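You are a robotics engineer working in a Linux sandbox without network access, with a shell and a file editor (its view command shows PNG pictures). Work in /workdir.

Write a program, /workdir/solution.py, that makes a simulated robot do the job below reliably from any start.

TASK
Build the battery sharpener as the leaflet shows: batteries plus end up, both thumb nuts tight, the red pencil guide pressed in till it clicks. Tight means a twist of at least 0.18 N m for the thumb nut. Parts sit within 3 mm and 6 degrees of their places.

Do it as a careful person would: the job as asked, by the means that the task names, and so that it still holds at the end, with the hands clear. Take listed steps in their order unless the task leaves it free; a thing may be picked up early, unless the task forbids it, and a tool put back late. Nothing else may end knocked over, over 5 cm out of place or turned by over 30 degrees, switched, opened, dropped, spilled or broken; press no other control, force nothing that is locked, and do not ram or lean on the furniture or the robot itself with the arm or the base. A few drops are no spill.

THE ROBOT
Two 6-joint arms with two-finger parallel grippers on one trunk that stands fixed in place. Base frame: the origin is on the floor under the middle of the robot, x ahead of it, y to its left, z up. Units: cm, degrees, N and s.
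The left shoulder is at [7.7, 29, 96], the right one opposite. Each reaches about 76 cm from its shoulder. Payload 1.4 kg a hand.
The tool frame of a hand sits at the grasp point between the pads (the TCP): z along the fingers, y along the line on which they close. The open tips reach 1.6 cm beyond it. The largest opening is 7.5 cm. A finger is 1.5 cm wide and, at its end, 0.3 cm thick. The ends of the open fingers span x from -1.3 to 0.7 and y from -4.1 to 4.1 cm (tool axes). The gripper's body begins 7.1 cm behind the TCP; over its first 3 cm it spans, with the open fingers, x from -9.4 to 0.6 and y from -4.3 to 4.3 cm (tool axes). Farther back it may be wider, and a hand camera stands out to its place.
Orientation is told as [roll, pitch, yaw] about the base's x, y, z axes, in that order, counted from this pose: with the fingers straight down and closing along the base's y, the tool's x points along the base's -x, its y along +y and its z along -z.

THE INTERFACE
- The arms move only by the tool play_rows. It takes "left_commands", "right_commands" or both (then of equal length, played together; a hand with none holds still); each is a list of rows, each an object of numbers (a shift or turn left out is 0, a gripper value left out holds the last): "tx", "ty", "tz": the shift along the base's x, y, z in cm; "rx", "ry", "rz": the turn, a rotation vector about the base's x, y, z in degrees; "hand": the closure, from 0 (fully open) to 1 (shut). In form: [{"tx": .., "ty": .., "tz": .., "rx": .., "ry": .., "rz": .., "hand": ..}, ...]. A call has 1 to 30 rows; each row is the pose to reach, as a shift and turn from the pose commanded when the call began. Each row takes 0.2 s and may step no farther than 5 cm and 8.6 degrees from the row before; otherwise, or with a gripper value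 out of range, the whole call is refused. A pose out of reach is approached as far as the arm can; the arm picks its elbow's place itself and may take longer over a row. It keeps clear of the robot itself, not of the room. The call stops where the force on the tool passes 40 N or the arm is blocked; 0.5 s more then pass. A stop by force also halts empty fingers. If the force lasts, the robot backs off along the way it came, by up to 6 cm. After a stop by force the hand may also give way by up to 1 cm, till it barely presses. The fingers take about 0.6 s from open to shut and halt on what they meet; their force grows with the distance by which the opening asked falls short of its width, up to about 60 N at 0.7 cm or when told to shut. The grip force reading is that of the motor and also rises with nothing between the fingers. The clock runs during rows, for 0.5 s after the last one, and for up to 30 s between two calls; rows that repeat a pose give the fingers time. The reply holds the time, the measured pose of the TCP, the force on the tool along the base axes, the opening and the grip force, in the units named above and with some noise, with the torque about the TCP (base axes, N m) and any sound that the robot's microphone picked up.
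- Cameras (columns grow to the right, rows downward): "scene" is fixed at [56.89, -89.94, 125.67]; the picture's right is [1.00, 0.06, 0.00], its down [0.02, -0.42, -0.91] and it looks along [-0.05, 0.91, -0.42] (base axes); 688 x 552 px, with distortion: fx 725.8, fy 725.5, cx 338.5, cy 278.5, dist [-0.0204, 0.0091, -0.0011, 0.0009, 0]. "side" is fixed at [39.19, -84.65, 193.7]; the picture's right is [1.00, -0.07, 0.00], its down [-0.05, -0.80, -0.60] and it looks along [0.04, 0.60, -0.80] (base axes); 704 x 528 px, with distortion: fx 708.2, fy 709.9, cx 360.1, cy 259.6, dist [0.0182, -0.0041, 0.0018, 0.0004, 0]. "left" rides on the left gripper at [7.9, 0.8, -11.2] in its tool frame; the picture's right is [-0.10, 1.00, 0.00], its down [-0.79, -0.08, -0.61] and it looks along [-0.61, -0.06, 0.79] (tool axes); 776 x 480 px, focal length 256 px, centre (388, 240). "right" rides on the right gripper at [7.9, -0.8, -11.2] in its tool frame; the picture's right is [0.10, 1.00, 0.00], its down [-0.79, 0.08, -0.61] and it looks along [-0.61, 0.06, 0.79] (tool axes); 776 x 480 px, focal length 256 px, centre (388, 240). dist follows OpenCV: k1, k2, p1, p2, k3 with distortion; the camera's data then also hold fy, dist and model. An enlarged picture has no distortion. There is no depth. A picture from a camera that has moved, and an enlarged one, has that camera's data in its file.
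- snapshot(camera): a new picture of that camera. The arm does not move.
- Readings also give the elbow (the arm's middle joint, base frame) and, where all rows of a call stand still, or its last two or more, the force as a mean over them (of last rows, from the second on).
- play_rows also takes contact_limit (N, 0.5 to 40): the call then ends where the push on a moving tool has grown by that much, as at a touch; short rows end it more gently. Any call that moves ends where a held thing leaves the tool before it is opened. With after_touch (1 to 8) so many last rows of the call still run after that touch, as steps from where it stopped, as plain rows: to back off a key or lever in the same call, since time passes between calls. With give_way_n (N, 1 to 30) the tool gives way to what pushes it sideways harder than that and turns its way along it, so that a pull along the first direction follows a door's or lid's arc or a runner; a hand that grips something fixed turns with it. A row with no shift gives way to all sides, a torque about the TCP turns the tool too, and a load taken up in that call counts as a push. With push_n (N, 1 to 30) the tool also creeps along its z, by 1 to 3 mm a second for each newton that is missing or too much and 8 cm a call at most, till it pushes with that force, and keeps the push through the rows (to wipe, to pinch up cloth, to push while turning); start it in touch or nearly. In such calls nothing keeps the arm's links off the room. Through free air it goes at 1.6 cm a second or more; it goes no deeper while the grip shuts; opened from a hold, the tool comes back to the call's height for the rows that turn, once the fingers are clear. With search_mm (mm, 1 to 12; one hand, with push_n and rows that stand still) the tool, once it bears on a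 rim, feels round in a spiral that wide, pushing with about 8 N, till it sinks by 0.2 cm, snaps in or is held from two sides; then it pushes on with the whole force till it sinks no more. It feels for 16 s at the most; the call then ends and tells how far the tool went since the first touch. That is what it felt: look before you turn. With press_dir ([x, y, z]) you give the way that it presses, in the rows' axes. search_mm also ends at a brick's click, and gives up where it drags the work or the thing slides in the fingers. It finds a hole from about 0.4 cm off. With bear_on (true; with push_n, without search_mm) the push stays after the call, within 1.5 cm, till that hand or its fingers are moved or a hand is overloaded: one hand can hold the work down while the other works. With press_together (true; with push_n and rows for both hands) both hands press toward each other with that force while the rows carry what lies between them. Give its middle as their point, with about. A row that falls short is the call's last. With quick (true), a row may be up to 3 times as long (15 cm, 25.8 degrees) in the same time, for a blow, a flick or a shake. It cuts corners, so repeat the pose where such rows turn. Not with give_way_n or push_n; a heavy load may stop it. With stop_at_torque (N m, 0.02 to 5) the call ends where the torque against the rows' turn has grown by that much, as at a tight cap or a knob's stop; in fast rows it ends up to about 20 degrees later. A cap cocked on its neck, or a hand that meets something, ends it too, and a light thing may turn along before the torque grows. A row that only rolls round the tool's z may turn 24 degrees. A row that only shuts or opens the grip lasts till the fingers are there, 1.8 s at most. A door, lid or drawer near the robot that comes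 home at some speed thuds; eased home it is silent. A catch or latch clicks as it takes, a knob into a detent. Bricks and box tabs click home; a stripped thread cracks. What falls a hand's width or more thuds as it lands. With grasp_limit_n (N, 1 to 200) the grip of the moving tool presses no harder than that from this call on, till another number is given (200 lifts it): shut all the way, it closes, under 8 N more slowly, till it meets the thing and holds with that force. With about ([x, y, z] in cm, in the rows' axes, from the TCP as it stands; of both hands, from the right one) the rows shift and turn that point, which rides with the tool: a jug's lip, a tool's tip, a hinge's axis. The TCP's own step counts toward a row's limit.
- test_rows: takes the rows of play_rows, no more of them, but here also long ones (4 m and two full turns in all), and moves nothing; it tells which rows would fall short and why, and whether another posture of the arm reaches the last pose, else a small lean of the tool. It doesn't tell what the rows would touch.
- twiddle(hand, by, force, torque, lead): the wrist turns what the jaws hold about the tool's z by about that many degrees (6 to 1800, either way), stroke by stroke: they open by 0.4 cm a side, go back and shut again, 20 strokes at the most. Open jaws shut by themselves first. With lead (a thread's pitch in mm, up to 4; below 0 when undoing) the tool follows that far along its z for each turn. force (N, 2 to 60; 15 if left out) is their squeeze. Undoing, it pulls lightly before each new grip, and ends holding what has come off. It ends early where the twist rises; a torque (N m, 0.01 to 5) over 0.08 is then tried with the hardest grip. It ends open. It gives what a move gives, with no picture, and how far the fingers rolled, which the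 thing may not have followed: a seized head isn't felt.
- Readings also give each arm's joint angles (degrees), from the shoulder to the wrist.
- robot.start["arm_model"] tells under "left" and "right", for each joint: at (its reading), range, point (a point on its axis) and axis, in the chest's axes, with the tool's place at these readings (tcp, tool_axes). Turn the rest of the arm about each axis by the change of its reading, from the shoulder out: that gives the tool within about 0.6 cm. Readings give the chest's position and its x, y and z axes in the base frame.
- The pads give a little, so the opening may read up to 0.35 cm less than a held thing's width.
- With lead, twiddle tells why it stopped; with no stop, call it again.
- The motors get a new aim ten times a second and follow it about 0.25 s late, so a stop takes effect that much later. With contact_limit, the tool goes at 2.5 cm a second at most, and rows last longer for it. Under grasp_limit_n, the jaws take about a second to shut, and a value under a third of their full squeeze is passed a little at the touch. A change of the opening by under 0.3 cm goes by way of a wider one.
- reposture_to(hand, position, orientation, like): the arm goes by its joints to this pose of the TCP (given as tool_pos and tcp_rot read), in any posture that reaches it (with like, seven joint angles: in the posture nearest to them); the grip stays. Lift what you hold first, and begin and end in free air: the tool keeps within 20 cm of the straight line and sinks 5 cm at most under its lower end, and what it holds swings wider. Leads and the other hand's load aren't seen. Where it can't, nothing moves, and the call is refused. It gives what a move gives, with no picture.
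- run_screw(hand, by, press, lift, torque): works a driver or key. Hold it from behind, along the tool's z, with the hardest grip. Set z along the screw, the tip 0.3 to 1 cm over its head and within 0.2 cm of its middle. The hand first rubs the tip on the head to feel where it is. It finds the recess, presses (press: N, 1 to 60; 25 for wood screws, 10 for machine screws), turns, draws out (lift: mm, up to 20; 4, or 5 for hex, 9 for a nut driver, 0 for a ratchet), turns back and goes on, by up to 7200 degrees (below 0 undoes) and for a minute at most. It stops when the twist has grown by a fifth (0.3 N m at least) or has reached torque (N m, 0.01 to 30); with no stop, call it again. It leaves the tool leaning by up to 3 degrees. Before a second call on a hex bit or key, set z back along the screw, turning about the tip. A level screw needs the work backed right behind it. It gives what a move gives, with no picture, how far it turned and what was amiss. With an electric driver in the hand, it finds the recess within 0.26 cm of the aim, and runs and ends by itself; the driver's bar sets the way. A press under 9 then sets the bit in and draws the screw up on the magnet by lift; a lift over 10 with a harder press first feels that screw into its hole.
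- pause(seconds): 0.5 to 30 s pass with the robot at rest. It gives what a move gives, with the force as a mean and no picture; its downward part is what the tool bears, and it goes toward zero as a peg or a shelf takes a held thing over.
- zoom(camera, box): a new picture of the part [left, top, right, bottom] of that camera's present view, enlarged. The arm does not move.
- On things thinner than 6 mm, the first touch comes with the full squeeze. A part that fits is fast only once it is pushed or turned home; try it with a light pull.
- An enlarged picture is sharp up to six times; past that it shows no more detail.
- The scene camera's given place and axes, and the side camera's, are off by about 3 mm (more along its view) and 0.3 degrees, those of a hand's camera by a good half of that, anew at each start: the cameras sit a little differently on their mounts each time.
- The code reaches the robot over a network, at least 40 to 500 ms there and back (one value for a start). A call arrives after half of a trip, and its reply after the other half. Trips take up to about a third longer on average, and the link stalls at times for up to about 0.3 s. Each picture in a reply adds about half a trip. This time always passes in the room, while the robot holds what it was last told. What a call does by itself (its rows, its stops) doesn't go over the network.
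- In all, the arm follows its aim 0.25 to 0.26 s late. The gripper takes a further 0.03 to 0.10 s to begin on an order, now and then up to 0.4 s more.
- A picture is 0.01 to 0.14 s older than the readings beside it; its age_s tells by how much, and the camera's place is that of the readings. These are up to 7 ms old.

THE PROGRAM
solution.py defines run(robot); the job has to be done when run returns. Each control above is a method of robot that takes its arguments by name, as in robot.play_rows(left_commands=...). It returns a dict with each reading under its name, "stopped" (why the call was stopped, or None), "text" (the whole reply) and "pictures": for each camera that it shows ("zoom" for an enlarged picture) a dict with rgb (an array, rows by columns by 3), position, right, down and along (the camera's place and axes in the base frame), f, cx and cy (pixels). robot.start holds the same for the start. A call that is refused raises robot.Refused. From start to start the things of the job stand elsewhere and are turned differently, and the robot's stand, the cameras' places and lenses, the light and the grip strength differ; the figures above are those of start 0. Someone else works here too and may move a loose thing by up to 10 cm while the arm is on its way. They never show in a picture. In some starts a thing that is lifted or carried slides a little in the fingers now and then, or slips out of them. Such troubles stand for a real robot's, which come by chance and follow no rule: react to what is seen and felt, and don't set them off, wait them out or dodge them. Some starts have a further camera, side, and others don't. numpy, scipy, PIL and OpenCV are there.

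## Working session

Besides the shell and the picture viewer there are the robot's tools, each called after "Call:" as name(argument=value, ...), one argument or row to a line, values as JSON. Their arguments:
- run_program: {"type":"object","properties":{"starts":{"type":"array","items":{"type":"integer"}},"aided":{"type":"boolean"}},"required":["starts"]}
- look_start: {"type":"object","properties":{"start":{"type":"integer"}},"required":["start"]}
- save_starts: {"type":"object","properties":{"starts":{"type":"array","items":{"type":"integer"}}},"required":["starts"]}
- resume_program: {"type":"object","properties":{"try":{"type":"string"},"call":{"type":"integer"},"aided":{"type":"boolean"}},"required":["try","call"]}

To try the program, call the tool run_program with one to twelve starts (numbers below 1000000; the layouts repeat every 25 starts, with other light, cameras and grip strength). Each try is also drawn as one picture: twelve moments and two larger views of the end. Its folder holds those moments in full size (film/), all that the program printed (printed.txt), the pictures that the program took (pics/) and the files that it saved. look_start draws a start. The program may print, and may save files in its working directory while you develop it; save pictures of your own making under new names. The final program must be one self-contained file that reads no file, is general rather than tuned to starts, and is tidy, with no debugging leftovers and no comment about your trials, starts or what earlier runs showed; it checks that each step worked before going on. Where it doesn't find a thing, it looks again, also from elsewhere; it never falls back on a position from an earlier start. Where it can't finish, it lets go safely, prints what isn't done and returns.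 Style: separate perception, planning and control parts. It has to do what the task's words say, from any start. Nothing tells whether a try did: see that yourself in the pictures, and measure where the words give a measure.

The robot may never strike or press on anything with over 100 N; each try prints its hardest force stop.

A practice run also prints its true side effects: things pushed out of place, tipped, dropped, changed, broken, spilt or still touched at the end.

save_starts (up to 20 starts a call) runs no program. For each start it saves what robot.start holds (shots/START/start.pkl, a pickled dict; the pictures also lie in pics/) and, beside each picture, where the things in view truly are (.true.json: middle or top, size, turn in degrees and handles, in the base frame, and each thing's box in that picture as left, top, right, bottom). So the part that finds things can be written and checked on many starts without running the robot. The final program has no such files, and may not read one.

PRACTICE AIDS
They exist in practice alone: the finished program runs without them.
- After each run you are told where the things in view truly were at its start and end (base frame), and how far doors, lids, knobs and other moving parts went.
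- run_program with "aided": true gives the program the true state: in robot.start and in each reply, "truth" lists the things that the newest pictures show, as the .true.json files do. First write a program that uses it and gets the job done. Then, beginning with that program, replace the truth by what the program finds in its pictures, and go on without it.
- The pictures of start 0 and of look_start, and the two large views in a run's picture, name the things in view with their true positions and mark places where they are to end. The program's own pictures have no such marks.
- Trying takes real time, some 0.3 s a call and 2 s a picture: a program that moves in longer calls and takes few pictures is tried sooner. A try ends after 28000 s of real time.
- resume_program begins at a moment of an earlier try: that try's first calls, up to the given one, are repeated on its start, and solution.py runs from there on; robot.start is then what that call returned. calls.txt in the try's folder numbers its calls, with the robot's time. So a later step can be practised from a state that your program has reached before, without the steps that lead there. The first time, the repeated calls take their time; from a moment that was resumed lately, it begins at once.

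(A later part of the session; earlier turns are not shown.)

```bash
cd /workdir; cat src/f_plan.py
```

```text
from e_chain import *
# ======================================================================================
# Planning: clearances, routes, grasps and free spots
# ======================================================================================


@functools.lru_cache(None)
def skin(kind):
    """Points on the edges of a shape's boxes and on the walls of its tubes."""
    points = []
    for solid in SHAPES[kind].solids:
        if isinstance(solid, Box):
            for a, b in itertools.combinations(bounds(solid), 2):
                if np.count_nonzero(a != b) == 1:
                    points.append(np.linspace(a, b, 2 + int(np.linalg.norm(a - b) / 0.5)))
        else:
            angles = np.linspace(0, 2 * np.pi, max(6, int(solid.radius * 14)), endpoint=False)
            for z in np.linspace(solid.z0, solid.z1, 2 + int((solid.z1 - solid.z0) / 0.7)):
                points.append(ring_points(solid.radius, angles, z) + (solid.x, solid.y, 0))
    return np.vstack(points)


class Load:
    """Convex pieces that move with the tool."""

    def __init__(self, pieces):
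        self.pieces = [(piece.faces, piece.corners.min(0), piece.corners.max(0)) for piece in pieces]
        self.corners = np.vstack([piece.corners for piece in pieces])
        self.low, self.high = self.corners.min(0), self.corners.max(0)

    @classmethod
    def of(cls, opening, held=None):
        """The gripper, with a body given in the tool's frame."""
        carried = [hull_of(solid).at(held.pose) for solid in held.shape.solids] if held else []
        return cls(finger_pieces(opening) + PALM + carried)


class Room:
    """Things to keep clear of, on a table of the given height."""

    FAR = 3.0

    def __init__(self, bodies, table=-np.inf):
        self.table = table
        self.points = np.vstack([body.pose(skin(body.kind)) for body in bodies])
        solids = [(body.pose, solid) for body in bodies for solid in body.shape.solids]
        self.axes = np.array([pose.R for pose, _ in solids])
        self.middles = np.array([pose((s.x, s.y, (s.z0 + s.z1) / 2)) for pose, s in solids])
        self.halves = np.array([(*half_sizes(s), (s.z1 - s.z0) / 2) for _, s in solids])
        self.round = np.array([isinstance(s, Tube) for _, s in solids])
        self.spans = np.linalg.norm(self.halves, axis=1)

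    def distances(self, points, within=FAR):
        """From each point to the nearest solid."""
        low, high = points.min(0), points.max(0)
        near = np.linalg.norm(self.middles - np.clip(self.middles, low, high), axis=1) < self.spans + within
        if not near.any():
            return np.full(len(points), within)
        local = np.abs((points - self.middles[near, None]) @ self.axes[near])
        tubes = self.round[near]
        local[tubes, :, 0], local[tubes, :, 1] = np.hypot(local[tubes, :, 0], local[tubes, :, 1]), 0
        out = local - self.halves[near, None]
        gaps = np.linalg.norm(np.maximum(out, 0), axis=2) + np.minimum(out.max(2), 0)
        return np.minimum(gaps.min(0), within)

    def clearance(self, tool, load):
        corners = tool(load.corners)
        least = min(corners[:, 2].min() - self.table, self.distances(corners).min())
        points = (self.points - tool.p) @ tool.R
        points = points[((points > load.low - least) & (points < load.high + least)).all(1)]
        for faces, low, high in load.pieces:
            near = points[((points > low - least) & (points < high + least)).all(1)]
            if len(near):
                least = min(least, (near @ faces[:, :3].T + faces[:, 3]).max(1).min())
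        return least

    def arm_clearance(self, chain, joints):
        elbow, wrist, bend = chain.forward(joints)[1][2:5]
        centres = np.vstack([np.linspace(elbow, wrist, 5)[1:], bend])
        return (np.minimum(self.distances(centres, 9.0), centres[:, 2] - self.table) - (4, 4, 4, 5.5, 5.5)).min()


def stance_of(chain, tool):
    """A tool pose as bearing, reach, height, yaw off the bearing, tilt and roll."""
    yaw, pitch, roll = Rotation.from_matrix(tool.R @ FINGERS_DOWN).as_euler("ZYX", degrees=True)
    out = tool.p - chain.foot
    return np.array([heading(out), np.hypot(*out[:2]), tool.p[2], wrap(yaw - heading(out)), -pitch, roll])


def pose_of(chain, stance):
    bearing, reach, height, yaw, tilt, roll = stance
    axes = Rotation.from_euler("ZYX", [bearing + yaw, -tilt, roll], degrees=True).as_matrix()
    return Pose(np.r_[(chain.foot + reach * direction(bearing))[:2], height], axes @ FINGERS_DOWN)


def stance_gap(a, b):
    """Roughly the farthest that a part of the gripper goes between two stances."""
    d = b - a
    return np.linalg.norm([np.radians(d[0]) * max(a[1], b[1]), d[1], d[2], 0.25 * (d[3] + d[0]), 0.25 * d[4]])


def plan_route(chain, room, load, start, goal):
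    """Stances that lead from start to goal clear of the room, or None."""
    a, b = stance_of(chain, start), stance_of(chain, goal)
    ends = [(s, 0.7 * room.clearance(pose, load) - 0.1, chain.joints_for(pose)[1]) for s, pose in ((a, start), (b, goal))]
    least_margin = min(3.0, ends[0][2] - 0.5, ends[1][2] - 0.5)

    def free(route, widening):
        """Whether the route keeps a gap that widens at this rate away from its two ends."""
        stances = np.vstack([np.linspace(first, last, 2 + int(stance_gap(first, last) / 1.2))
                             for first, last in zip(route, route[1:])])
        for stance in [*stances[-2::-4], *stances]:
            tool = pose_of(chain, stance)
            joints, margin = chain.joints_for(tool)
            need = min(2.0, *[spare + widening * stance_gap(end, stance) for end, spare, _ in ends])
            if margin < least_margin or room.clearance(tool, load) < need or room.arm_clearance(chain, joints) < min(need, 0.5):
                return False
        return True

    def above(stance, height):
        """The stance raised, and drawn in as far as the arm needs."""
        raised = np.r_[stance[:2], max(height, stance[2]), stance[3:]]
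        while raised[1] > 30 and chain.joints_for(pose_of(chain, raised))[1] < least_margin + 1:
            raised[1] -= 0.5
        return raised

    def arch(first, last, widening):
        lowest = max(first[2], last[2])
        arches = ([first, above(first, lowest + rise), above(last, lowest + rise), last] for rise in range(0, 28, 3))
        return next((route for route in itertools.chain([[first, last]], arches) if free(route, widening)), None)

    def climb(path, chance):
        """The path with a further step out of a narrow place."""
        steps = path[-1] + (0, -1, 2, 0, 0, 0) + chance.normal(size=(12, 6)) * (2.5, 2, 1.5, 8, 4, 0)
        steps = sorted(steps, key=lambda s: -room.clearance(pose_of(chain, s), load) - 0.1 * s[2])
        return path + list(itertools.islice((step for step in steps if free([path[-1], step], 0.06)), 1))

    route = arch(a, b, 0.2)
    chance = np.random.default_rng(0)
    for _ in range(0 if route else 4):
        out, back = [a], [b]
        for _ in range(7):
            middle = arch(out[-1], back[-1], 0.08)
            if middle:
                return out[:-1] + middle + back[-2::-1]
            out, back = climb(out, chance), climb(back, chance)
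    return route


@functools.lru_cache(None)
def grasp_on(kind, axis, yaw, tilt):
    """The tool's pose in a part's frame that has the axis in the middle of the pads' touching piece."""
    grip, axes = GRIPS[kind], tool_pose((0, 0, 0), yaw, tilt).R
    height = grip.floor - (FINGERS[0][1].corners @ axes[2]).min()
    pad = PAD @ axes.T
    return Pose(np.r_[axis - pad[pad[:, 2] + height < grip.top, :2].mean(0), height], axes)


def open_width(kind, gap=0.9):
    return min(MOST_OPEN, 2 * (GRIPS[kind].radius + gap))


def approach_height(kind):
    """How far above its grasp the fingertips are clear of the gripped piece."""
    grip = GRIPS[kind]
    tops = [s.z1 for s in SHAPES[kind].solids if np.hypot(s.x - grip.axes[0][0], s.y - grip.axes[0][1]) < 1]
    return max(tops) - grip.floor + 1.5


def strain(chain, room, load, tool, heights, least=0.35):
    """How awkward it is to move the tool through these heights above a pose; infinite where it can't."""
    joints, margin = min((chain.joints_for(tool.lifted(height)) for height in (min(heights), max(heights))), key=lambda j: j[1])
    if margin < 2.5:
        return np.inf
    gap = room.arm_clearance(chain, joints)
    for height in heights:
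        gap = min(gap, room.clearance(tool.lifted(height), load))
        if gap < least:
            return np.inf
    headroom = chain.joints_for(tool.lifted(max(heights) + 5))[1] > 2.5
    return 4 * max(0, 1.0 - gap) ** 2 + (max(0, 14 - margin) / 6) ** 2 + (stance_of(chain, tool)[3] / 70) ** 2 + (not headroom)


class World:
    """What is known of the table: the things on it, and which of them are fitted to the base."""

    def __init__(self):
        self.table = 74.0
        self.table_edges = np.zeros((0, 3))
        self.fixtures = [Body("robot's beam", Pose())]
        self.things = []
        self.fitted = []

    @property
    def base(self):
        return self.loose("base")[0]

    @property
    def frame(self):
        """The big parts by which the sharpener's pose is seen."""
        return self.fitted_as("hood") or [self.base, *self.fitted_as("gear deck")]

    def loose(self, kind):
        return [thing for thing in self.things if thing.kind == kind and thing not in self.fitted]

    def fitted_as(self, kind):
        return [thing for thing in self.fitted if thing.kind == kind]

    def group(self, thing):
        """The thing with all that moves with it."""
        return [thing, *self.fitted] if thing.kind == "base" else [thing]

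    def bodies(self, without=()):
        return [body for body in self.things + self.fixtures if body not in without]

    def room(self, without=()):
        return Room(self.bodies(without), self.table)

    def put(self, thing, pose):
        move = pose @ thing.pose.inverse()
        for body in self.group(thing):
            body.pose = Pose(move(body.pose.p), proper(move.R @ body.pose.R))

    def levelled(self, pose):
        return upright(np.r_[pose.p[:2], self.table], pose.yaw)

    def edge_room(self, points):
        """How far inside the table's edge the outermost of the points lies."""
        return -(points[:, :2] @ self.table_edges[:, :2].T + self.table_edges[:, 2]).max()


TILTS = (-15, -8, 0, 7, 14, 21, 28, 35, 42, 49, 56, 63, 70)
YAWS = range(-180, 180, 10)
RELAY_COST = 3.0  # of setting a thing down and taking it up anew
# A transfer: which hand takes a thing how (in the thing's frame), and where the thing ends.
Transfer = namedtuple("Transfer", "cost hand grasp goal drop")


def seen_share(hand, tool, points, bodies):
    """How many of the points the hand's camera sees past the bodies."""
    view = hand.view_from(tool)
    return np.mean(view.shows(*view.project(points), 15) & ~hidden_from(view.pose.p, points, bodies))


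def grasp_costs(world, hand, thing, pose, step=None):
    """For each (axis, tilt, yaw) of a grasp, what it costs at this pose, with the drop it leaves.

    With a step, the pose is the step's seat; else the thing is taken up or set down there.
    """
    kind, group = thing.kind, world.group(thing)
    room, others = world.room(group), world.bodies(group)
    own = Room([body.at(thing.pose.inverse() @ body.pose) for body in group])
    load = Load.of(open_width(kind, 0.5 if step else 0.9))
    top = max(step.gates[0] + 1.5 if step else 0, approach_height(kind))
    drops = DROPS.get(kind, [0]) if step and step.seat[:2] != POST else [0]
    landmarks = world.frame[0].pose(skin(world.frame[0].kind))
    landmarks = landmarks[landmarks[:, 2] > world.frame[0].pose.p[2] + world.frame[0].shape.solids[0].z1 - 0.1][::5]
    costs = {}
    for axis in GRIPS[kind].axes:
        watched = pose(ring_points(GRIPS[kind].radius, np.arange(6.0), step.gates[-1] if step else 0.5) + (*axis, 0))
        for tilt, yaw in itertools.product(TILTS, YAWS):
            if abs(wrap(pose.yaw + yaw - heading(pose.p - hand.chain.foot))) > 105:
                continue
            grasp = grasp_on(kind, axis, yaw, tilt)
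            tool = pose @ grasp
            if hand.chain.joints_for(tool)[1] < 2.5 or own.clearance(grasp, load) < 0.12:
                continue
            drop = next((d for d in drops[:-1] if room.clearance(tool.lifted(d), load) > 0.45), drops[-1])
            cost = strain(hand.chain, room, load, tool, np.linspace(drop, top, 2 + int(top / 2.5))) + drop
            if cost == np.inf:
                continue
            cost += 3 * (1 - seen_share(hand, tool, watched, others))
            cost += (WEIGHTS.get(kind, 0) * (direction(yaw)[:2] @ axis) / 12) ** 2  # its weight would swivel it in the grip
            if step:
                high = step.gates[0] + 0.5
                cost += 60 * max(0, 0.15 - seen_share(hand, tool.lifted(high), landmarks, [thing.at(pose.lifted(high))]))
            costs[axis, tilt, yaw] = cost, drop
    return costs


def best_transfer(hand, thing, picks, places, goal, fussy):
    """The cheapest pairing of a pick and a place; a round thing may be turned between them."""
    best = Transfer(np.inf, hand, None, None, 0)
    for (axis, tilt, yaw), (pick_cost, _) in picks.items():
        for place_yaw in [yaw] if thing.kind in TURNED_PARTS else YAWS:
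            place_cost, drop = places.get((axis, tilt, place_yaw), (np.inf, 0))
            cost = pick_cost + place_cost + ((tilt - 10) / (15 if fussy else 40)) ** 2
            if cost < best.cost:
                best = Transfer(cost, hand, grasp_on(thing.kind, axis, yaw, tilt), goal @ upright((0, 0, 0), place_yaw - yaw), drop)
    return best


def free_spots(world, thing, yaws, cost_of):
    """Upright poses of the thing with room round them, the cheapest first and no two alike."""
    room = world.room(world.group(thing))
    outline_points = skin(thing.kind)
    outline_points = outline_points[outline_points[:, 2] < 4.0]
    outline_points = outline_points[::1 + len(outline_points) // 120]
    poses = [upright((x, y, world.table), yaw) for x in np.arange(25, 62, 1.5) for y in np.arange(-42, 43, 1.5) for yaw in yaws]
    taken = []
    for pose in sorted(poses, key=cost_of):
        if any(np.linalg.norm(pose.p - other.p) < 5 and abs(wrap(pose.yaw - other.yaw)) < 15 for other in taken):
            continue
        points = pose(outline_points)
        if world.edge_room(points) > 4 and room.distances(points).min() > 2.0:
            taken.append(pose)
            yield pose


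def plan_fitting(world, hands, thing, step):
    """The transfer onto the step's seat or, where that is awkward, the transfer to a spot from which it is easy."""
    seat = world.base.pose @ Pose(step.seat)
    picks = {hand: grasp_costs(world, hand, thing, thing.pose) for hand in hands}
    places = {hand: grasp_costs(world, hand, thing, seat, step) for hand in hands}
    best = min((best_transfer(hand, thing, picks[hand], places[hand], seat, True) for hand in hands), key=lambda t: t.cost)
    fitter = min(hands, key=lambda hand: min([cost + ((key[1] - 10) / 15) ** 2 for key, (cost, _) in places[hand].items()],
                                             default=np.inf) + 0.02 * np.linalg.norm(hand.chain.foot - thing.pose.p))
    ideal = best_transfer(fitter, thing, dict.fromkeys(places[fitter], (0, 0)), places[fitter], seat, True)
    if best.cost < ideal.cost + RELAY_COST:
        return best, True

    def handiness(pose):
        reach = np.linalg.norm((pose((*GRIPS[thing.kind].axes[0], 0)) - fitter.chain.foot)[:2])
        return abs(reach - 41) + 0.3 * np.linalg.norm(pose.p - thing.pose.p) + 0.05 * abs(wrap(pose.yaw - seat.yaw))

    yaws = seat.yaw + np.array([0, 25, -25, 50, -50]) if thing.kind in TURNED_PARTS else [0]
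    best_cost, direct = best.cost, True
    for spot in itertools.islice(free_spots(world, thing, yaws, handiness), 8):
        there = {hand: grasp_costs(world, hand, thing, spot) for hand in hands}
        first = min((best_transfer(hand, thing, picks[hand], there[hand], spot, False) for hand in hands), key=lambda t: t.cost)
        second = min(best_transfer(hand, thing, there[hand], places[hand], seat, True).cost for hand in hands)
        if 0.3 * first.cost + second + RELAY_COST - 1 < best_cost:
            best, best_cost, direct = first, 0.3 * first.cost + second + RELAY_COST - 1, False
            if second < ideal.cost + 1 and first.cost < 5:
                break
    return best, direct


def base_awkwardness(hands, pose):
    """How badly the base stands for the two arms."""
    reaches = [np.linalg.norm(pose((*xy, 0))[:2] - hand.chain.foot[:2]) for hand in hands for xy in (DRIVE_PIN, *RODS)]
    return np.sum(np.maximum(0, np.array(reaches) - 48) ** 2) / 30 + (wrap(pose.yaw + 90) / 20) ** 2


def plan_base_move(world, hands, gain):
    """A transfer of the base to a place that is handier by this much, or None."""
    base = world.base
    now = base_awkwardness(hands, base.pose)
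    picks = {}

    def cost_of(pose):
        brink = max(0, 9 - world.edge_room(pose(bounds(base.shape.solids[0]))))
        return base_awkwardness(hands, pose) + 0.05 * np.linalg.norm(pose.p - base.pose.p) + 0.1 * brink ** 2

    for spot in itertools.islice(free_spots(world, base, np.arange(-120, -55, 10), cost_of), 5 if now > gain else 0):
        if cost_of(spot) > now - gain:
            break
        picks = picks or {hand: grasp_costs(world, hand, base, base.pose) for hand in hands}
        best = min((best_transfer(hand, base, picks[hand], grasp_costs(world, hand, base, spot), spot, False) for hand in hands),
                   key=lambda t: t.cost)
        if best.cost < 12:
            return best
    return None


def unseen_share(world, hand, tool, thing):
    points = skin(thing.kind)
    return 1 - seen_share(hand, tool, thing.pose(points[::1 + len(points) // 40]), world.bodies(world.group(thing)))


def plan_vantage(world, hand, thing, tool):
    """The tool's pose nearest to this one from which the hand's camera sees a thing well."""
    room, load, ahead = world.room(), Load.of(hand.opening), direction(yaw_and_tilt(tool)[0])
    poses = [tool.shifted(ahead * far + UP * high) for far in (0, 3, 6, 9) for high in (0, 3, 6)]
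    poses = [tool] + [pose for pose in poses[1:] if strain(hand.chain, room, load, pose, [0], 1.0) < np.inf]
    return min(poses, key=lambda pose: max(0.3, unseen_share(world, hand, pose, thing)) + 0.02 * np.linalg.norm(pose.p - tool.p))


def plan_rocking(world, hand, thing, pivot, most):
    """By how many degrees, up to most, the hand can rock both ways about the upright line through the pivot."""
    room, load = world.room([thing]), Load.of(hand.opening)
    for degrees in np.linspace(0, most, 7)[1:]:
        for sign in (1, -1):
            tool = hand.pose.moved(np.radians([0, 0, 0, 0, 0, sign * degrees]), pivot)
            if strain(hand.chain, room, load, tool, [0, -0.5], 0.15) == np.inf:
                return degrees - most / 6
    return most


def plan_strokes(world, hand, nut):
    """The tilt, and the first and last yaw, of the longest clockwise stroke on a nut."""
    room, load = world.room([nut]), Load.of(open_width(nut.kind))
    yaws = round(heading(nut.pose.p - hand.chain.foot)) + np.arange(80, -81, -10)
    strokes = []
    for tilt in TILTS[2:]:
        tools = [upright(nut.pose.p) @ grasp_on(nut.kind, (0, 0), yaw, tilt) for yaw in yaws]
        free = [hand.chain.joints_for(tool)[1] > 7 and room.clearance(tool, load) > 0.4
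                and room.clearance(tool.lifted(0.6), load) > 0.8 for tool in tools]
        runs = [[yaw for yaw, _ in run] for clear, run in itertools.groupby(zip(yaws, free), lambda pair: pair[1]) if clear]
        strokes += [(tilt, run[0], run[-1]) for run in runs]
    return max(strokes, key=lambda stroke: stroke[1] - stroke[2] - 1.5 * abs(stroke[0] - 7), default=(0, 0, 0))
```

```bash
cd /workdir; cat src/g_hand.py
```

```text
from f_plan import *
# ======================================================================================
# Control: one hand with its camera
# ======================================================================================


class Setback(Exception):
    """A move didn't work out; the step is planned anew."""


class Hand:
    """Poses given to and told by a hand are true ones; read and aim are in the robot's own reckoning."""

    def __init__(self, robot, side):
        self.robot, self.side, self.chain = robot, side, Chain(robot.start, side)
        self.note(robot.start)
        self.aim, self.closure, self.held, self.hang = self.read, 0.0, None, 0.0
        self.lens = robot.start["pictures"][side]
        self.mount = self.told_mount = self.read.inverse() @ camera_pose(self.lens)

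    def note(self, reply):
        side = self.side
        turned = Rotation.from_euler("xyz", reply[f"{side}_tcp_rot"], degrees=True).as_matrix()
        self.read = Pose(reply[f"{side}_tool_pos"], turned @ FINGERS_DOWN)
        self.force = np.array(reply.get(f"{side}_mean force", reply[f"{side}_ft_force"]))
        self.torque, self.opening = np.array(reply[f"{side}_torque"]), reply[f"{side}_grip_width"]
        self.stopped, self.text = reply.get("stopped"), reply.get("text", "")

    @property
    def pose(self):
        return self.chain.true_pose(self.read)

    @property
    def aimed(self):
        return self.chain.true_pose(self.aim)

    @property
    def pressing(self):
        """How far the hand is kept above where it would hang free; a cm is some 10 N."""
        return max(0.0, self.pose.p[2] - self.aimed.p[2] - self.hang)

    def play(self, poses, closures=None, **options):
        """Goes through the poses, a row for each; tells whether it got to the end."""
        readings = [self.chain.reading_for(pose) for pose in poses]
        closures = [self.closure] * len(poses) if closures is None else closures
        for first in range(0, len(readings), 30):
            rows = []
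            for reading, closure in zip(readings[first:first + 30], closures[first:]):
                twist = self.aim.twist_to(reading)
                rows.append(dict(zip(("tx", "ty", "tz", "rx", "ry", "rz", "hand"),
                                     map(float, (*twist[:3], *np.degrees(twist[3:]), closure)))))
            self.note(self.robot.play_rows(**{f"{self.side}_commands": rows}, **options))
            self.closure = rows[-1]["hand"]
            self.aim = self.aim_after([self.aim, *readings[first:first + 30]])
            trace(self, poses[first + len(rows) - 1], len(rows), options)  # dev
            if self.stopped:
                return False
        return True

    def aim_after(self, readings):
        """The pose that stays commanded after a call that was to pass through these readings."""
        if not self.stopped:
            return readings[-1]
        if "line" not in self.stopped:
            return self.read
        passed = [a.moved(a.twist_to(b) * share) for a, b in zip(readings, readings[1:]) for share in np.linspace(0, 1, 9)]
        return min(passed, key=lambda pose: np.linalg.norm(pose.twist_to(self.read) * (1, 1, 1, 5, 5, 5)))

    def line(self, start, goal, step):
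        twist = start.twist_to(goal)
        count = 1 + int(max(np.linalg.norm(twist[:3]) / step, np.degrees(np.linalg.norm(twist[3:])) / min(6, 4 * step)))
        return [start.moved(twist * (i + 1) / count) for i in range(count)]

    def move(self, goal, step=1.5, rest=0, **options):
        return self.play(self.line(self.aimed, goal, step) + [goal] * rest, **options)

    def settle(self, goal):
        """Comes to the goal in a dwindling spiral, which leaves friction and play evenly spread."""
        spiral = [goal.shifted(radius * direction(120 * i)) for i, radius in enumerate(np.linspace(0.35, 0.04, 9))]
        self.play(self.line(self.aimed, spiral[0], 1.0) + spiral[1:] + [goal] * 2)
        self.hang = self.pose.p[2] - self.aimed.p[2]

    def swing(self, pivot, degrees, sink=0.0, step=7.0, **options):
        """Turns the tool about the upright line through the pivot."""
        twist = np.r_[0, 0, -sink, 0, 0, np.radians(degrees)]
        arc = [self.aimed.moved(twist * share, pivot) for share in np.linspace(0, 1, 2 + int(abs(degrees) / step))[1:]]
        return self.play(arc + arc[-1:] * 2, **options)

    def reach(self, goal, **options):
        """Moves slowly to the goal, and makes up for the way that it falls short."""
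        if self.move(goal, step=0.5, rest=1, **options) and np.linalg.norm(goal.p - self.pose.p) > 0.12:
            self.move(self.aimed.shifted(0.8 * (goal.p - self.pose.p)), rest=1, **options)

    def sink(self, start, depth, rows, sway=0.17, rock=0.0, pivot=None, lead=(), **options):
        """Goes down from start, swaying in ever new directions and rocking by so many degrees about the pivot."""
        poses = list(lead)
        for row in range(1, rows + 1):
            fade = min(1, (rows - row) / 3)
            shift = sway * fade * np.sin(1.2 * row) * direction(23 * row) - UP * depth * min(1, row / (rows - 3))
            poses.append(start.moved(np.r_[shift, UP * np.radians(rock) * fade * np.sin(0.7 * row)], pivot))
        return self.play(poses, **options)

    def follow(self, route):
        poses = []
        for first, last in zip(route, route[1:]):
            gap = stance_gap(first, last)
            if gap > 0.01:
                count = 1 + int(max(gap / 2.2, (abs(last - first)[[0, 3, 4, 5]]).sum() / 7))
                poses += [pose_of(self.chain, stance) for stance in np.linspace(first, last, count + 1)[1:]]
                poses.append(poses[-1])
        return self.play(poses)

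    def open(self, width):
        self.held = None
        return self.play([self.aimed] * 2, [1 - width / MOST_OPEN] * 2)

    def shut(self, force):
        return self.play([self.aimed] * 3, [1.0] * 3, grasp_limit_n=force)

    def view_from(self, tool):
        """The camera's geometry with the tool at this pose."""
        return View.of(self.lens, tool @ self.mount)

    def screens(self):
        return [piece.at(self.pose, 0.08).faces for piece in finger_pieces(self.opening) + PALM[:2]]

    def look(self, points=None):
        """A picture, enlarged round the points if any are given."""
        if points is None:
            picture = self.robot.snapshot(camera=self.side)["pictures"][self.side]
        else:
            box = zoom_box(self.view_from(self.pose), points)
            picture = self.robot.zoom(camera=self.side, box=box)["pictures"]["zoom"]
        self.read = camera_pose(picture) @ self.told_mount.inverse()
        return View.of(picture, self.pose @ self.mount, self.screens())

    def find_mount(self):
        """Measures how the camera sits on the gripper; tells whether the fingers were plain to see."""
        view = self.look(self.pose(list(itertools.product((-2.5, 1), (-5, 5), (-1, 2.2)))))
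        mount, quality = fit_mount(View(view.rgb, view.focal, view.centre, self.told_mount), self.opening)
        log("mount", self.side, quality, self.told_mount.twist_to(mount) * [1, 1, 1, 57, 57, 57])  # dev
        if quality > 0.7:
            self.mount = mount
        return quality > 0.7


def zoom_box(view, points):
    """The part of a view, of its own proportions, that holds the points."""
    pixels = np.clip(view.project(points)[0], 0, view.size)
    low, high = pixels.min(0), pixels.max(0)
    size = view.size * np.clip(1.08 * ((high - low) / view.size).max(), 1 / 6, 1)
    corner = np.clip((low + high - size) / 2, 0, view.size - size)
    return [int(value) for value in (*corner, *(corner + size))]
```

```bash
cd /workdir; cat src/h_job.py
```

```text
from g_hand import *
# ======================================================================================
# Control: taking parts up and fitting them
# ======================================================================================

STANDING = (1.0, 1.0, 0.4, 0.008, 0.008, 0.1)  # how far a thing on the table may seem off its known pose
GRIPPED = (0.25, 0.12, 0.25, 0.012, 0.06, 0.02)  # and a held one, in the tool's axes
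SEATED = (0.06, 0.06, 0.15, 0.012, 0.012, 0.01)  # and a fitted one, on the base
FIRST_SEEN = (0.5, 0.5, 0.4, 0.02, 0.02, 0.03)  # and the base, to a hand that has just come
ANCHORED = (0.3, 0.3, 0.3, 0.004, 0.004, 0.02)  # and to one that has seen it from there before
GOOD_SIGHT = 0.42
GENTLE = 20  # N; joint friction alone reads up to about 15


def alignment(part, target, turned):
    """The move that brings a part onto the target; a round part keeps its own turn."""
    if turned:
        return target @ part.inverse()
    return Pose().moved(np.r_[target.p - part.p, np.cross(part.R[:, 2], target.R[:, 2])], part.p)


class Builder:
    def __init__(self, robot):
        self.robot, self.world = robot, World()
        self.hands = [Hand(robot, side) for side in ("left", "right")]
        self.anchor = None

    # ---- moving about

    def travel(self, hand, goal, thing=None):
        """Takes the hand, with the thing that it holds, to the goal."""
        room = self.world.room(self.world.group(thing) if thing else ())
        route = plan_route(hand.chain, room, Load.of(hand.opening, hand.held), hand.aimed, goal)
        if route is None:
            raise Setback("no clear way")
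        if not hand.follow(route):
            raise Setback(f"stopped on the way: {hand.stopped}")
        if not thing and np.linalg.norm(hand.aim.twist_to(hand.read) * (1, 1, 1, 20, 20, 20)) > 0.5:
            hand.aim = hand.read
            hand.move(goal)

    def park(self, hand):
        goal = tool_pose((27, 1.4 * hand.chain.foot[1], self.world.table + 25), 0, 0)
        if np.linalg.norm(hand.pose.p - goal.p) > 2:
            self.travel(hand, goal)

    def make_way_for(self, hand):
        for other in self.hands:
            if other is not hand:
                self.park(other)

    # ---- looking closely

    def check_standing(self, hand, thing, radius):
        """The pose in which the hand's camera sees a thing that stands on the table."""
        view = hand.look(np.vstack([thing.corners + shift for shift in radius * np.r_[np.eye(3)[:2], -np.eye(3)[:2]]]))
        seen = sight([view], [thing], self.world.bodies([thing]), STANDING, radius)
        log("standing", thing.kind, "q", seen.quality, seen.count, "shift", seen.pose.p - thing.pose.p, "lean", seen.pose.lean, show("stand " + thing.kind, view, [thing.at(seen.pose)], self.world.bodies([thing])))  # dev
        if seen.quality < GOOD_SIGHT:
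            raise Setback(f"the {thing.kind} isn't where it was")
        self.world.put(thing, self.world.levelled(seen.pose) if thing.kind != "motor" else upright(np.r_[seen.pose.p[:2], thing.pose.p[2]]))
        return seen.pose

    def check_held(self, hand, thing, view, radius=0.0):
        """Measures how the thing lies in the hand."""
        body = hand.held.at(hand.pose @ hand.held.pose)
        others = self.world.bodies(self.world.group(thing))
        seen = sight([view], [body], others, information_of(GRIPPED, hand.pose.R), radius)
        held = hand.pose.inverse() @ seen.pose
        log("held", thing.kind, "q", seen.quality, seen.count, "change", hand.held.pose.twist_to(held) * [1, 1, 1, 57, 57, 57], "pinch", held((*GRIPS[thing.kind].axes[0], 1.5)), show("held " + thing.kind, view, [body.at(seen.pose)], others))  # dev
        if seen.quality < GOOD_SIGHT - 0.1:
            raise Setback(f"the {thing.kind} isn't in the hand")
        hand.held = body.at(held)
        return seen.pose

    def held_corners(self, hand):
        return hand.pose(hand.held.corners)

    # ---- taking up and setting down

    def pick(self, plan, thing):
        hand, kind = plan.hand, thing.kind
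        grasp = thing.pose @ plan.grasp
        self.make_way_for(hand)
        hand.open(open_width(kind))
        over = grasp.lifted(approach_height(kind))
        self.travel(hand, plan_vantage(self.world, hand, thing, over))
        was, pose = thing.pose, self.check_standing(hand, thing, 1.2)
        grasp = alignment(was, pose, kind in TURNED_PARTS) @ grasp
        self.travel(hand, grasp.lifted(approach_height(kind)))
        hand.reach(grasp, contact_limit=GENTLE)
        if unseen_share(self.world, hand, grasp, thing) < 0.4:
            was, pose = pose, self.check_standing(hand, thing, 0.3)
            grasp = alignment(was, pose, kind in TURNED_PARTS) @ grasp
            hand.move(hand.aimed.shifted(grasp.p - hand.pose.p), rest=1, contact_limit=GENTLE)
        hand.shut(GRIPS[kind].force)
        if abs(hand.opening + 0.15 - 2 * GRIPS[kind].radius) > 0.4:
            hand.open(open_width(kind))
            hand.move(grasp.lifted(approach_height(kind)))
            raise Setback(f"the grip on the {kind} missed")
        hand.held = Body(kind, hand.pose.inverse() @ pose)
        hand.move(grasp.lifted(3.0 if kind == "motor" else 1.5), step=0.5, rest=1)
        if unseen_share(self.world, hand, grasp, thing) < 0.4:
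            self.check_held(hand, thing, hand.look(self.held_corners(hand)), 0.5)

    def carried_to(self, hand, plan, height):
        """The tool's pose with the held thing upright, this high over the plan's goal."""
        tool = (plan.goal @ plan.grasp).lifted(height)
        return alignment(tool @ hand.held.pose, plan.goal.lifted(height), hand.held.kind in TURNED_PARTS) @ tool

    def let_go(self, hand, thing, rise):
        hand.open(open_width(thing.kind, 0.5))
        hand.move(hand.aimed.lifted(rise), step=0.8)

    def set_down(self, plan, thing):
        hand = plan.hand
        self.travel(hand, self.carried_to(hand, plan, 1.5), thing)
        part = self.check_held(hand, thing, hand.look(self.held_corners(hand)), 0.5)
        hand.move(alignment(part, plan.goal.lifted(0.7), thing.kind in TURNED_PARTS) @ hand.aimed)
        hand.move(hand.aimed.lifted(-0.9 - max(0, hand.aimed.p[2] - hand.pose.p[2])), step=0.25, rest=1, contact_limit=GENTLE)
        self.world.put(thing, self.world.levelled(hand.pose @ hand.held.pose))
        self.let_go(hand, thing, approach_height(thing.kind))
        self.check_standing(hand, thing, 0.8)

    # ---- fitting

    def check_seat(self, hand, thing, step):
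        """Where the held thing and its seat are, as one picture of each shows them."""
        world = self.world
        base, held = world.base, hand.held.at(hand.pose @ hand.held.pose)
        world.put(base, self.anchor or base.pose)
        frame = world.frame
        wide = hand.look(np.vstack([frame[0].corners, held.corners]))
        close = hand.look(np.vstack([held.corners, base.pose(np.add(step.seat, UP * (step.gates[0] - 1.5)))]))
        part = self.check_held(hand, thing, close, 0.5)
        others = [*world.bodies([*frame, thing]), held.at(part)]
        seen = sight([wide, close], frame, others, ANCHORED if self.anchor else FIRST_SEEN, 0.8)
        log("frame q", seen.quality, seen.count, "shift", frame[0].pose.twist_to(seen.pose) * [1, 1, 1, 57, 57, 57], show("seat", wide, [b.at(seen.pose @ frame[0].pose.inverse() @ b.pose) for b in frame], others))  # dev
        if seen.quality < GOOD_SIGHT - 0.1:
            raise Setback("the base isn't where it was")
        world.put(base, seen.pose @ frame[0].pose.inverse() @ base.pose)
        seat = base.pose @ Pose(step.seat)
        for mate in world.fitted_as(step.mate):
            rest = [*world.bodies([mate, thing]), held.at(part)]
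            guide = sight([close, wide], [mate], rest, SEATED) if mate not in frame[:1] else seen
            if guide.quality > GOOD_SIGHT:
                entry = seat(UP * step.gates[0])
                shift = (guide.pose @ (base.pose @ Pose(STEP_OF[mate.kind].seat, base.pose.R.T @ mate.pose.R)).inverse())(entry) - entry
                seat = seat.shifted(shift * (1, 1, 0))
                log("mate q", guide.quality, guide.count, "shift", shift, show("mate", close, [mate.at(guide.pose)], rest))  # dev
        off = seat.inverse() @ part  # dev
        log("OFF", off.p, "lean", off.lean, "yaw", off.yaw)  # dev
        return part, seat

    def line_up(self, hand, thing, step, height):
        """Brings the held thing over its seat; tells how high over it the thing then is."""
        turned = thing.kind in TURNED_PARTS
        probes = np.array([(x - step.seat[0], y, thing.height - 1.6) for x, y in RODS] if turned else [(0, 0, 0)])
        for gain in (1.0, 0.7, 0.5, 0.5, 0.0):
            part, seat = self.check_seat(hand, thing, step)
            off = seat.inverse() @ part
            miss = np.linalg.norm((off(probes) - probes)[:, :2], axis=1).max()
            if not gain or (miss < 0.1 and abs(off.p[2] - height) < 0.25 and off.lean < 1.0):
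                return off.p[2]
            better = alignment(part, seat @ Pose(UP * height), turned) @ hand.aimed
            hand.settle(hand.aimed.moved(hand.aimed.twist_to(better) * (gain if miss < 0.3 else 1.0)))

    def feel_round(self, hand, thing):
        """Dabs the held thing down at spots and turns round the present one; tells whether it sank in."""
        pivot, level = (hand.pose @ hand.held.pose)((*GRIPS[thing.kind].axes[0], 0)), hand.pose.p[2]
        start = hand.aimed.lifted(hand.pressing)
        turning = 0.5 if thing.kind in TURNED_PARTS else plan_rocking(self.world, hand, thing, pivot, 15)
        for dab in range(1, 13):
            twist = np.r_[0.08 * np.sqrt(dab - 1) * direction(137.5 * dab) - 0.3 * UP, UP * np.radians(turning) * np.sin(dab)]
            spot, free = start.moved(twist, pivot), hand.aimed.lifted(start.p[2] + 0.35 - hand.aimed.p[2])
            hand.sink(spot, 0.3, 16, (0.17, 0.45)[dab % 2], 2.0, pivot, [free, *hand.line(free, spot.lifted(0.6), 1.0), spot.lifted(0.3)],
                      contact_limit=GENTLE)
            if hand.pose.p[2] < level - 0.25:
                log("DAB", dab)  # dev
                return True
        return False

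    def height_over_seat(self, hand, thing, step):
        part, seat = self.check_seat(hand, thing, step)
        return (seat.inverse() @ part).p[2]

    def work_down(self, hand, thing, step, height, target, pace):
        """Lowers the held thing from this height over its seat to the target, feeling round where it bears on something.

        Tells how high the thing then is.
        """
        for _ in range(4):
            if height < target + 0.3:
                break
            depth = height - target + 0.1 - hand.pressing
            hand.sink(hand.aimed, depth, int(np.clip(6 + depth / pace, 10, 30)), contact_limit=GENTLE)
            height = self.height_over_seat(hand, thing, step)
            if height > target + 0.3 and (hand.stopped or hand.pressing > 0.15):
                log("STUCK", 1, height)  # dev
                sank = self.feel_round(hand, thing)
                height = self.height_over_seat(hand, thing, step)
                if not sank:
                    break
        return height

    def pass_gates(self, plan, thing, step):
        """Lines the held thing up and takes it down to where it is let go; tells how far short of that it stays."""
        hand = plan.hand
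        self.anchor = None
        height = self.line_up(hand, thing, step, step.gates[0] + 0.4)
        self.anchor = self.world.base.pose
        for gate in step.gates:
            if height > gate + 1.2:
                height = self.work_down(hand, thing, step, height, gate + 0.5, 0.3)
                if thing.kind == "hood" and height < gate + 0.8:
                    height = self.line_up(hand, thing, step, gate + 0.4)
            target = max(gate - 0.7, plan.drop)
            height = self.work_down(hand, thing, step, height, target, 0.08)
            if height > target + 0.3:
                return height - plan.drop
        return self.work_down(hand, thing, step, height, plan.drop, 0.25) - plan.drop

    def lead_in(self, plan, thing, step):
        hand = plan.hand
        self.travel(hand, self.carried_to(hand, plan, step.gates[0] + 1.5), thing)
        hand.settle((self.carried_to(hand, plan, step.gates[0] + 0.9) @ hand.pose.inverse()) @ hand.aimed)
        for _ in range(3):
            short = self.pass_gates(plan, thing, step)
            if short < 0.3:
                return
            log("STUCK", 9, short)  # dev
            rise = step.gates[0] + 0.7 - plan.drop - short + hand.pressing
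            hand.sink(hand.aimed, -rise, int(np.clip(4 * rise, 8, 30)), contact_limit=GENTLE)
            hand.settle(hand.aimed)
        raise Setback(f"the {thing.kind} doesn't go in")

    def insert(self, plan, thing, step):
        hand, world = plan.hand, self.world
        self.lead_in(plan, thing, step)
        part = hand.pose @ hand.held.pose
        thing.pose = alignment(part, world.base.pose @ Pose(step.seat), False) @ part
        world.fitted.append(thing)
        if thing.kind == "thumb nut":
            return self.screw_down(hand, thing)
        if thing.kind == "pencil guide":
            return self.press_home(hand, thing, step)
        self.let_go(hand, thing, max(approach_height(thing.kind), step.gates[0] + 1 - plan.drop - GRIPS[thing.kind].floor))
        view = hand.look(thing.corners)  # dev
        seen = sight([view], [thing], world.bodies([thing]), (0.2, 0.2, 0.3, 0.02, 0.02, 0.03), 0.3)  # dev
        log("AFTER", thing.kind, seen.quality, seen.count, seen.pose.p - thing.pose.p, show("after", view, [thing.at(seen.pose)], world.bodies([thing])))  # dev
        world.put(world.base, world.levelled(world.base.pose))

    def centre_on(self, hand, thing, grasp):
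        """Looks at a fitted round thing, and brings the tool to this pose relative to it."""
        view = hand.look(thing.corners)
        seen = sight([view], [thing], self.world.bodies([thing]), (0.3, 0.3, 0.3, 0.01, 0.01, 0.1), 0.6)
        log("centre", seen.quality, seen.pose.p - thing.pose.p, show("centre", view, [thing.at(seen.pose)]))  # dev
        if seen.quality < GOOD_SIGHT:
            raise Setback(f"the {thing.kind} isn't where it was")
        thing.pose = upright(seen.pose.p, seen.pose.yaw)
        hand.move((upright(seen.pose.p) @ grasp @ hand.pose.inverse()) @ hand.aimed, step=0.4, rest=1, contact_limit=GENTLE)

    def screw_down(self, hand, nut):
        tilt, first, last = plan_strokes(self.world, hand, nut)
        log("strokes", tilt, first, last)  # dev
        grasp = grasp_on(nut.kind, (0, 0), first, tilt)
        hand.swing(nut.pose.p, -np.clip(wrap(yaw_and_tilt(hand.aimed)[0] - last), 0, 60), stop_at_torque=0.3)
        self.let_go(hand, nut, 2.5)
        hand.open(open_width(nut.kind))
        self.travel(hand, (upright(nut.pose.p) @ grasp).lifted(2.5))
        self.centre_on(hand, nut, grasp.lifted(1.0))
        for _ in range(int(2000 / (first - last))):
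            self.centre_on(hand, nut, grasp)
            hand.shut(GRIPS[nut.kind].force)
            free = hand.swing(nut.pose.p, last - first, sink=0.04, stop_at_torque=0.25)
            free = free and hand.torque[2] < 0.15
            hand.open(open_width(nut.kind))
            hand.swing(nut.pose.p, wrap(first - yaw_and_tilt(hand.aimed)[0]))
            if not free:
                break
        self.centre_on(hand, nut, grasp)
        hand.shut(60)
        hand.move(hand.aimed.lifted(-1.2), step=0.3, rest=1)
        for _ in range(16):
            hand.swing(nut.pose.p, -3, step=1.0)
            hand.look(nut.corners)  # dev
            log("TIGHT lag", np.degrees(hand.aim.twist_to(hand.read)[5]), "Tz", hand.torque[2], "yaw", yaw_and_tilt(hand.pose)[0], [(t["name"][-4:], t["yaw"], t["centre"]) for t in self.robot.last.get("truth", []) if t["centre"][2] > 80 and t["name"][-4:] in (" nut", "hood")])  # dev
            if hand.torque[2] > 0.7:
                break
        hand.move(hand.pose)
        self.let_go(hand, nut, 3)

    def press_home(self, hand, thing, step):
        self.let_go(hand, thing, 3)
        hand.open(0.0)
        yaw, tilt = yaw_and_tilt(hand.pose)
        tips = tool_pose((0, 0, 0), yaw, tilt)
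        tips = tips.shifted(UP * thing.height - tips((0, 0, 1.65)))
        self.centre_on(hand, thing, tips.lifted(1.0))
        self.centre_on(hand, thing, tips.lifted(0.3))
        for _ in range(9):
            hand.move(hand.aimed.lifted(-0.5), step=0.2, rest=2)
            log("PRESS", repr(hand.text.split("chest axes")[1][60:]), [k for k in self.robot.last if "left" not in k and "right" not in k])  # dev
            view = hand.look(thing.corners)  # dev
            seen = sight([view], [thing], self.world.bodies([thing]), (0.2, 0.2, 0.4, 0.02, 0.02, 0.03), 0.5)  # dev
            log("guide", seen.quality, seen.pose.p, show("press", view, [thing.at(seen.pose)]))  # dev
            if "click" in hand.text or hand.stopped:
                break
        hand.move(hand.pose.lifted(3))

    def do_step(self, step):
        world = self.world
        move = plan_base_move(world, self.hands, 3)
        if move:
            log("== base to", move.goal.p, move.goal.yaw, move.hand.side, move.cost, yaw_and_tilt(world.base.pose @ move.grasp))  # dev
            self.pick(move, world.base)
            self.set_down(move, world.base)
        thing = world.loose(step.kind)[0]
        while True:
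            plan, direct = plan_fitting(world, self.hands, thing, step)
            log("==", step.kind, "direct" if direct else plan.goal.p, plan.hand.side, plan.cost, np.round(yaw_and_tilt(thing.pose @ plan.grasp)), np.round(yaw_and_tilt(plan.goal @ plan.grasp)), plan.drop)  # dev
            self.pick(plan, thing)
            if direct:
                return self.insert(plan, thing, step)
            self.set_down(plan, thing)
```

```bash
cd /workdir; cat dev/exp1.py dev/harness.py dev/kit.py dev/steps.sh dev/part.sh dev/util.py dev/mont.py; cat solution.py
```

```text
from harness import *
PLAN={3:range(12,16),9:range(12,16),0:range(12,16)}
def reseed(b):
    for h in b.hands:
        if h.held is not None or h.closure>0.95: h.open(7)
        h.move(h.aimed.lifted(max(0,96-h.aimed.p[2])))
    for h in b.hands: b.park(h)
    T=[]
    for cam in('side','scene'): T+=b.robot.snapshot(camera=cam)['truth']
    B=bodies_of(T)
    for t in b.world.things:
        if t in b.world.fitted: continue
        c=[x for x in B if x.kind==t.kind and not any(np.linalg.norm(x.pose.p-f.pose.p)<1.5 for f in b.world.things if f is not t and f.kind==t.kind)]
        if c: b.world.put(t,min(c,key=lambda x:np.linalg.norm(x.pose.p-t.pose.p)).pose)
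def run(robot):
    LOG[0]=open('log.txt','a');st=int(os.getcwd().split('start')[-1].split('_')[0]);robot=Counting(robot)
    b=Builder(robot);seed(b,robot,st)
    for k in PLAN.get(st,range(16)):
        log('######## step',k)
        for attempt in range(2):
            try: b.do_step(STEPS[k]);break
            except Setback as e:
                log('SETBACK',e);held=any(h.held is not None for h in b.hands)
                if held: return
                reseed(b)
            except Exception: log(traceback.format_exc());return
        else: return
    for h in b.hands: b.park(h)
from kit import *
import kit,traceback
from h_job import *
def seed(b,robot,st):
    w=b.world;w.things=bodies_of(truth_of(st))
    m=w.loose('motor')[0];w.things.append(Body('motor block',upright([*m.pose.p[:2],74],0)))
    P=np.array([t.pose.p[:2] for t in w.things]);n=-direction({0:42,9:-3,3:-3}[st])[:2]
    w.table_edges=np.array([[*n,-(P@n).max()-6]])
    w.things.append(Body('pencil guide',upright([*GUIDE[st],74])))
    E=pickle.load(open('/workdir/dev/errors.pkl','rb'))
    for h in b.hands:
        e=E[st,h.side].copy()
        if hasattr(robot,'zoom'):
            h.find_mount();e[16:22]=Pose().twist_to(Pose().moved(e[16:22])@h.told_mount@h.mount.inverse())
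        h.chain.errors=e
GUIDE={0:(19.4,24.2),9:(44.2,33.5),3:(29.7,23.9)}
def save(b,k):
    pickle.dump(dict(k=k,world=b.world,hands=[{a:v for a,v in h.__dict__.items() if a!='robot'} for h in b.hands],calls=CALLS[0]),open('state_%02d.pkl'%k,'wb'))
    log('#### saved before step',k,'at call',CALLS[0])
def go(robot,steps,resume=None):
    LOG[0]=open('log.txt','a');st=int(os.getcwd().split('start')[-1].split('_')[0]);robot=Counting(robot)
    if resume:
        S=pickle.load(open(resume,'rb'));b=Builder.__new__(Builder);b.robot=robot;b.world=S['world'];b.hands=[];CALLS[0]=S['calls']
        for d in S['hands']:
            h=Hand.__new__(Hand);h.__dict__.update(d);h.robot=robot;b.hands.append(h)
    else:
        b=Builder(robot);seed(b,robot,st)
    try:
        for k in steps:
            save(b,k);b.do_step(STEPS[k])
        save(b,k+1)
    except Exception: log(traceback.format_exc());print(traceback.format_exc()[-300:])
    return b
"""Development helpers: logging, overlays, world seeded from the truth."""
import os
os.environ.setdefault('OMP_NUM_THREADS','1');os.environ.setdefault('OPENBLAS_NUM_THREADS','1')
import sys;sys.path[:0]=['/workdir/src','/workdir/dev']
import builtins,pickle,time,json,glob,ctypes
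try:
    _c=ctypes.CDLL('libc.so.6');_c.mallopt(-1,1<<28);_c.mallopt(-3,1<<25)
except Exception: pass
import numpy as np
from PIL import Image
np.set_printoptions(precision=2,suppress=True,linewidth=250)
T0=time.time();LOG=[None];COUNT=[0];CALLS=[0]
def log(*a):
    builtins.print('[%4d c%d]'%(time.time()-T0,CALLS[0]),*[('%.2f'%x if isinstance(x,(float,np.floating)) else x) for x in a],file=LOG[0] or sys.stdout,flush=True)
def trace(h,goal,n,opt):
    e=goal.twist_to(h.pose)
    snd=[l for l in h.text.split('\n') if 'sound' in l.lower() or 'click' in l.lower() or 'thud' in l.lower()]
    log('   .',h.side[0],n,'to',goal.p,'err',e[:3],'%.1fdeg'%np.degrees(np.linalg.norm(e[3:])),'F',h.force.round(0),'T',h.torque,'w',h.opening,opt or '',h.stopped or '',snd or '')
def show(tag,view,bodies,others=()):
    from c_vision import outline
    im=(255*(view.rgb/255)**.7).astype(np.uint8)
    for b in bodies:
        l=outline(view,[b],[o for o in [*bodies,*others] if o is not b],b.pose.p,5)
        for u,v in np.rint(l.pixels).astype(int): im[v,u]=(255,255,0)
    COUNT[0]+=1;os.makedirs('ov',exist_ok=True)
    Image.fromarray(im[::-1,::-1] if im.shape[1]==776 else im).save('ov/%03d_%s.jpg'%(COUNT[0],tag.replace(' ','_')),quality=90)
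    return COUNT[0]
builtins.log=log;builtins.trace=trace;builtins.show=show
class Counting:
    def __init__(s,robot): s._r=robot;s.start=robot.start;s.Refused=robot.Refused;s.last=robot.start
    def __getattr__(s,k):
        f=getattr(s._r,k)
        def g(**kw):
            r=f(**kw);CALLS[0]+=1;s.last=r;return r
        return g
KIND={'sharpener base':'base','sharpener hood':'hood'}
def truth_of(st):
    T={}
    for f in glob.glob('/workdir/shots/%d/pics/*.true.json'%st):
        for t in json.load(open(f))['things']: T[t['name'],tuple(t['centre'])]=t
    return list(T.values())
def bodies_of(truth):
    from b_models import Body,upright
    return [Body(KIND.get(t['name'],t['name']),upright([*t['centre'][:2],t['foot_top_z'][0]],t['yaw'])) for t in truth]
class Fake:
    Refused=Exception
    def __init__(s,st): s.start=pickle.load(open('/workdir/shots/%d/start.pkl'%st,'rb'))
#!/bin/bash
# one line per plan / trouble
grep "==\|DAB\|STUCK\|SETBACK\|Error\|AFTER\|##### end" $1/log.txt | sed -e 's/^\[ *[0-9]* //' -e 's/\] / /' | awk '/DAB/{printf "d%s",$3;next} /STUCK/{printf " S%s@%s",$3,$4;next} /AFTER/{sub(/^c[0-9]+ AFTER [a-z ]+/,"");printf " A:%s",$0;next} {printf "\n%s",$0} END{print ""}' | sed -e 's/  */ /g' | cut -c1-${2:-220}
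#!/bin/bash
# part.sh run from to [grep -v pattern]
awk -v f=$2 -v t=$3 '{c=$0; sub(/^\[ *[0-9]+ c/,"",c); if (c+0>=f && c+0<t) print}' $1/log.txt | grep -v "${4:-frame q\|held }" | sed -e 's/^\[ *[0-9]* //' -e "s/{'contact_limit': 20}//" -e 's/  */ /g' -e 's/\[ /[/g' -e 's/ \]/]/g' | cut -c1-${5:-170}
import json,numpy as np,glob,os
from PIL import Image
def load(path):
    d=json.load(open(path[:-4]+'.json'))
    p={k:(np.array(v) if isinstance(v,list) else v) for k,v in d.items()}
    p['rgb']=np.array(Image.open(path).convert('RGB'));return p
def ray(p,u,v):
    return p['along']+p['right']*(u-p['cx'])/p['f']+p['down']*(v-p['cy'])/p['f']
def onz(p,u,v,z):
    d=ray(p,u,v);return p['position']+d*(z-p['position'][2])/d[2]
def height(p,u,v,xy):
    d=ray(p,u,v);t=((xy[:2]-p['position'][:2])@d[:2])/(d[:2]@d[:2]);return (p['position']+t*d)[2]
#!/usr/bin/env python3
import sys,glob
from PIL import Image,ImageDraw
# usage: mont.py out cols scale files...
out,cols,sc=sys.argv[1],int(sys.argv[2]),float(sys.argv[3])
fs=sys.argv[4:]
ims=[Image.open(f).convert('RGB') for f in fs]
ims=[im.resize((int(im.width*sc),int(im.height*sc)),Image.LANCZOS) for im in ims]
w=max(i.width for i in ims);h=max(i.height for i in ims)
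W=Image.new('RGB',(w*cols,h*((len(ims)+cols-1)//cols)))
for i,im in enumerate(ims):
    ImageDraw.Draw(im).text((3,3),fs[i].split('/')[-1][:-4],fill=(255,255,0))
    W.paste(im,((i%cols)*w,(i//cols)*h))
W.save(out)
import sys;sys.path.insert(0,'/workdir/dev')
from exp1 import *
```

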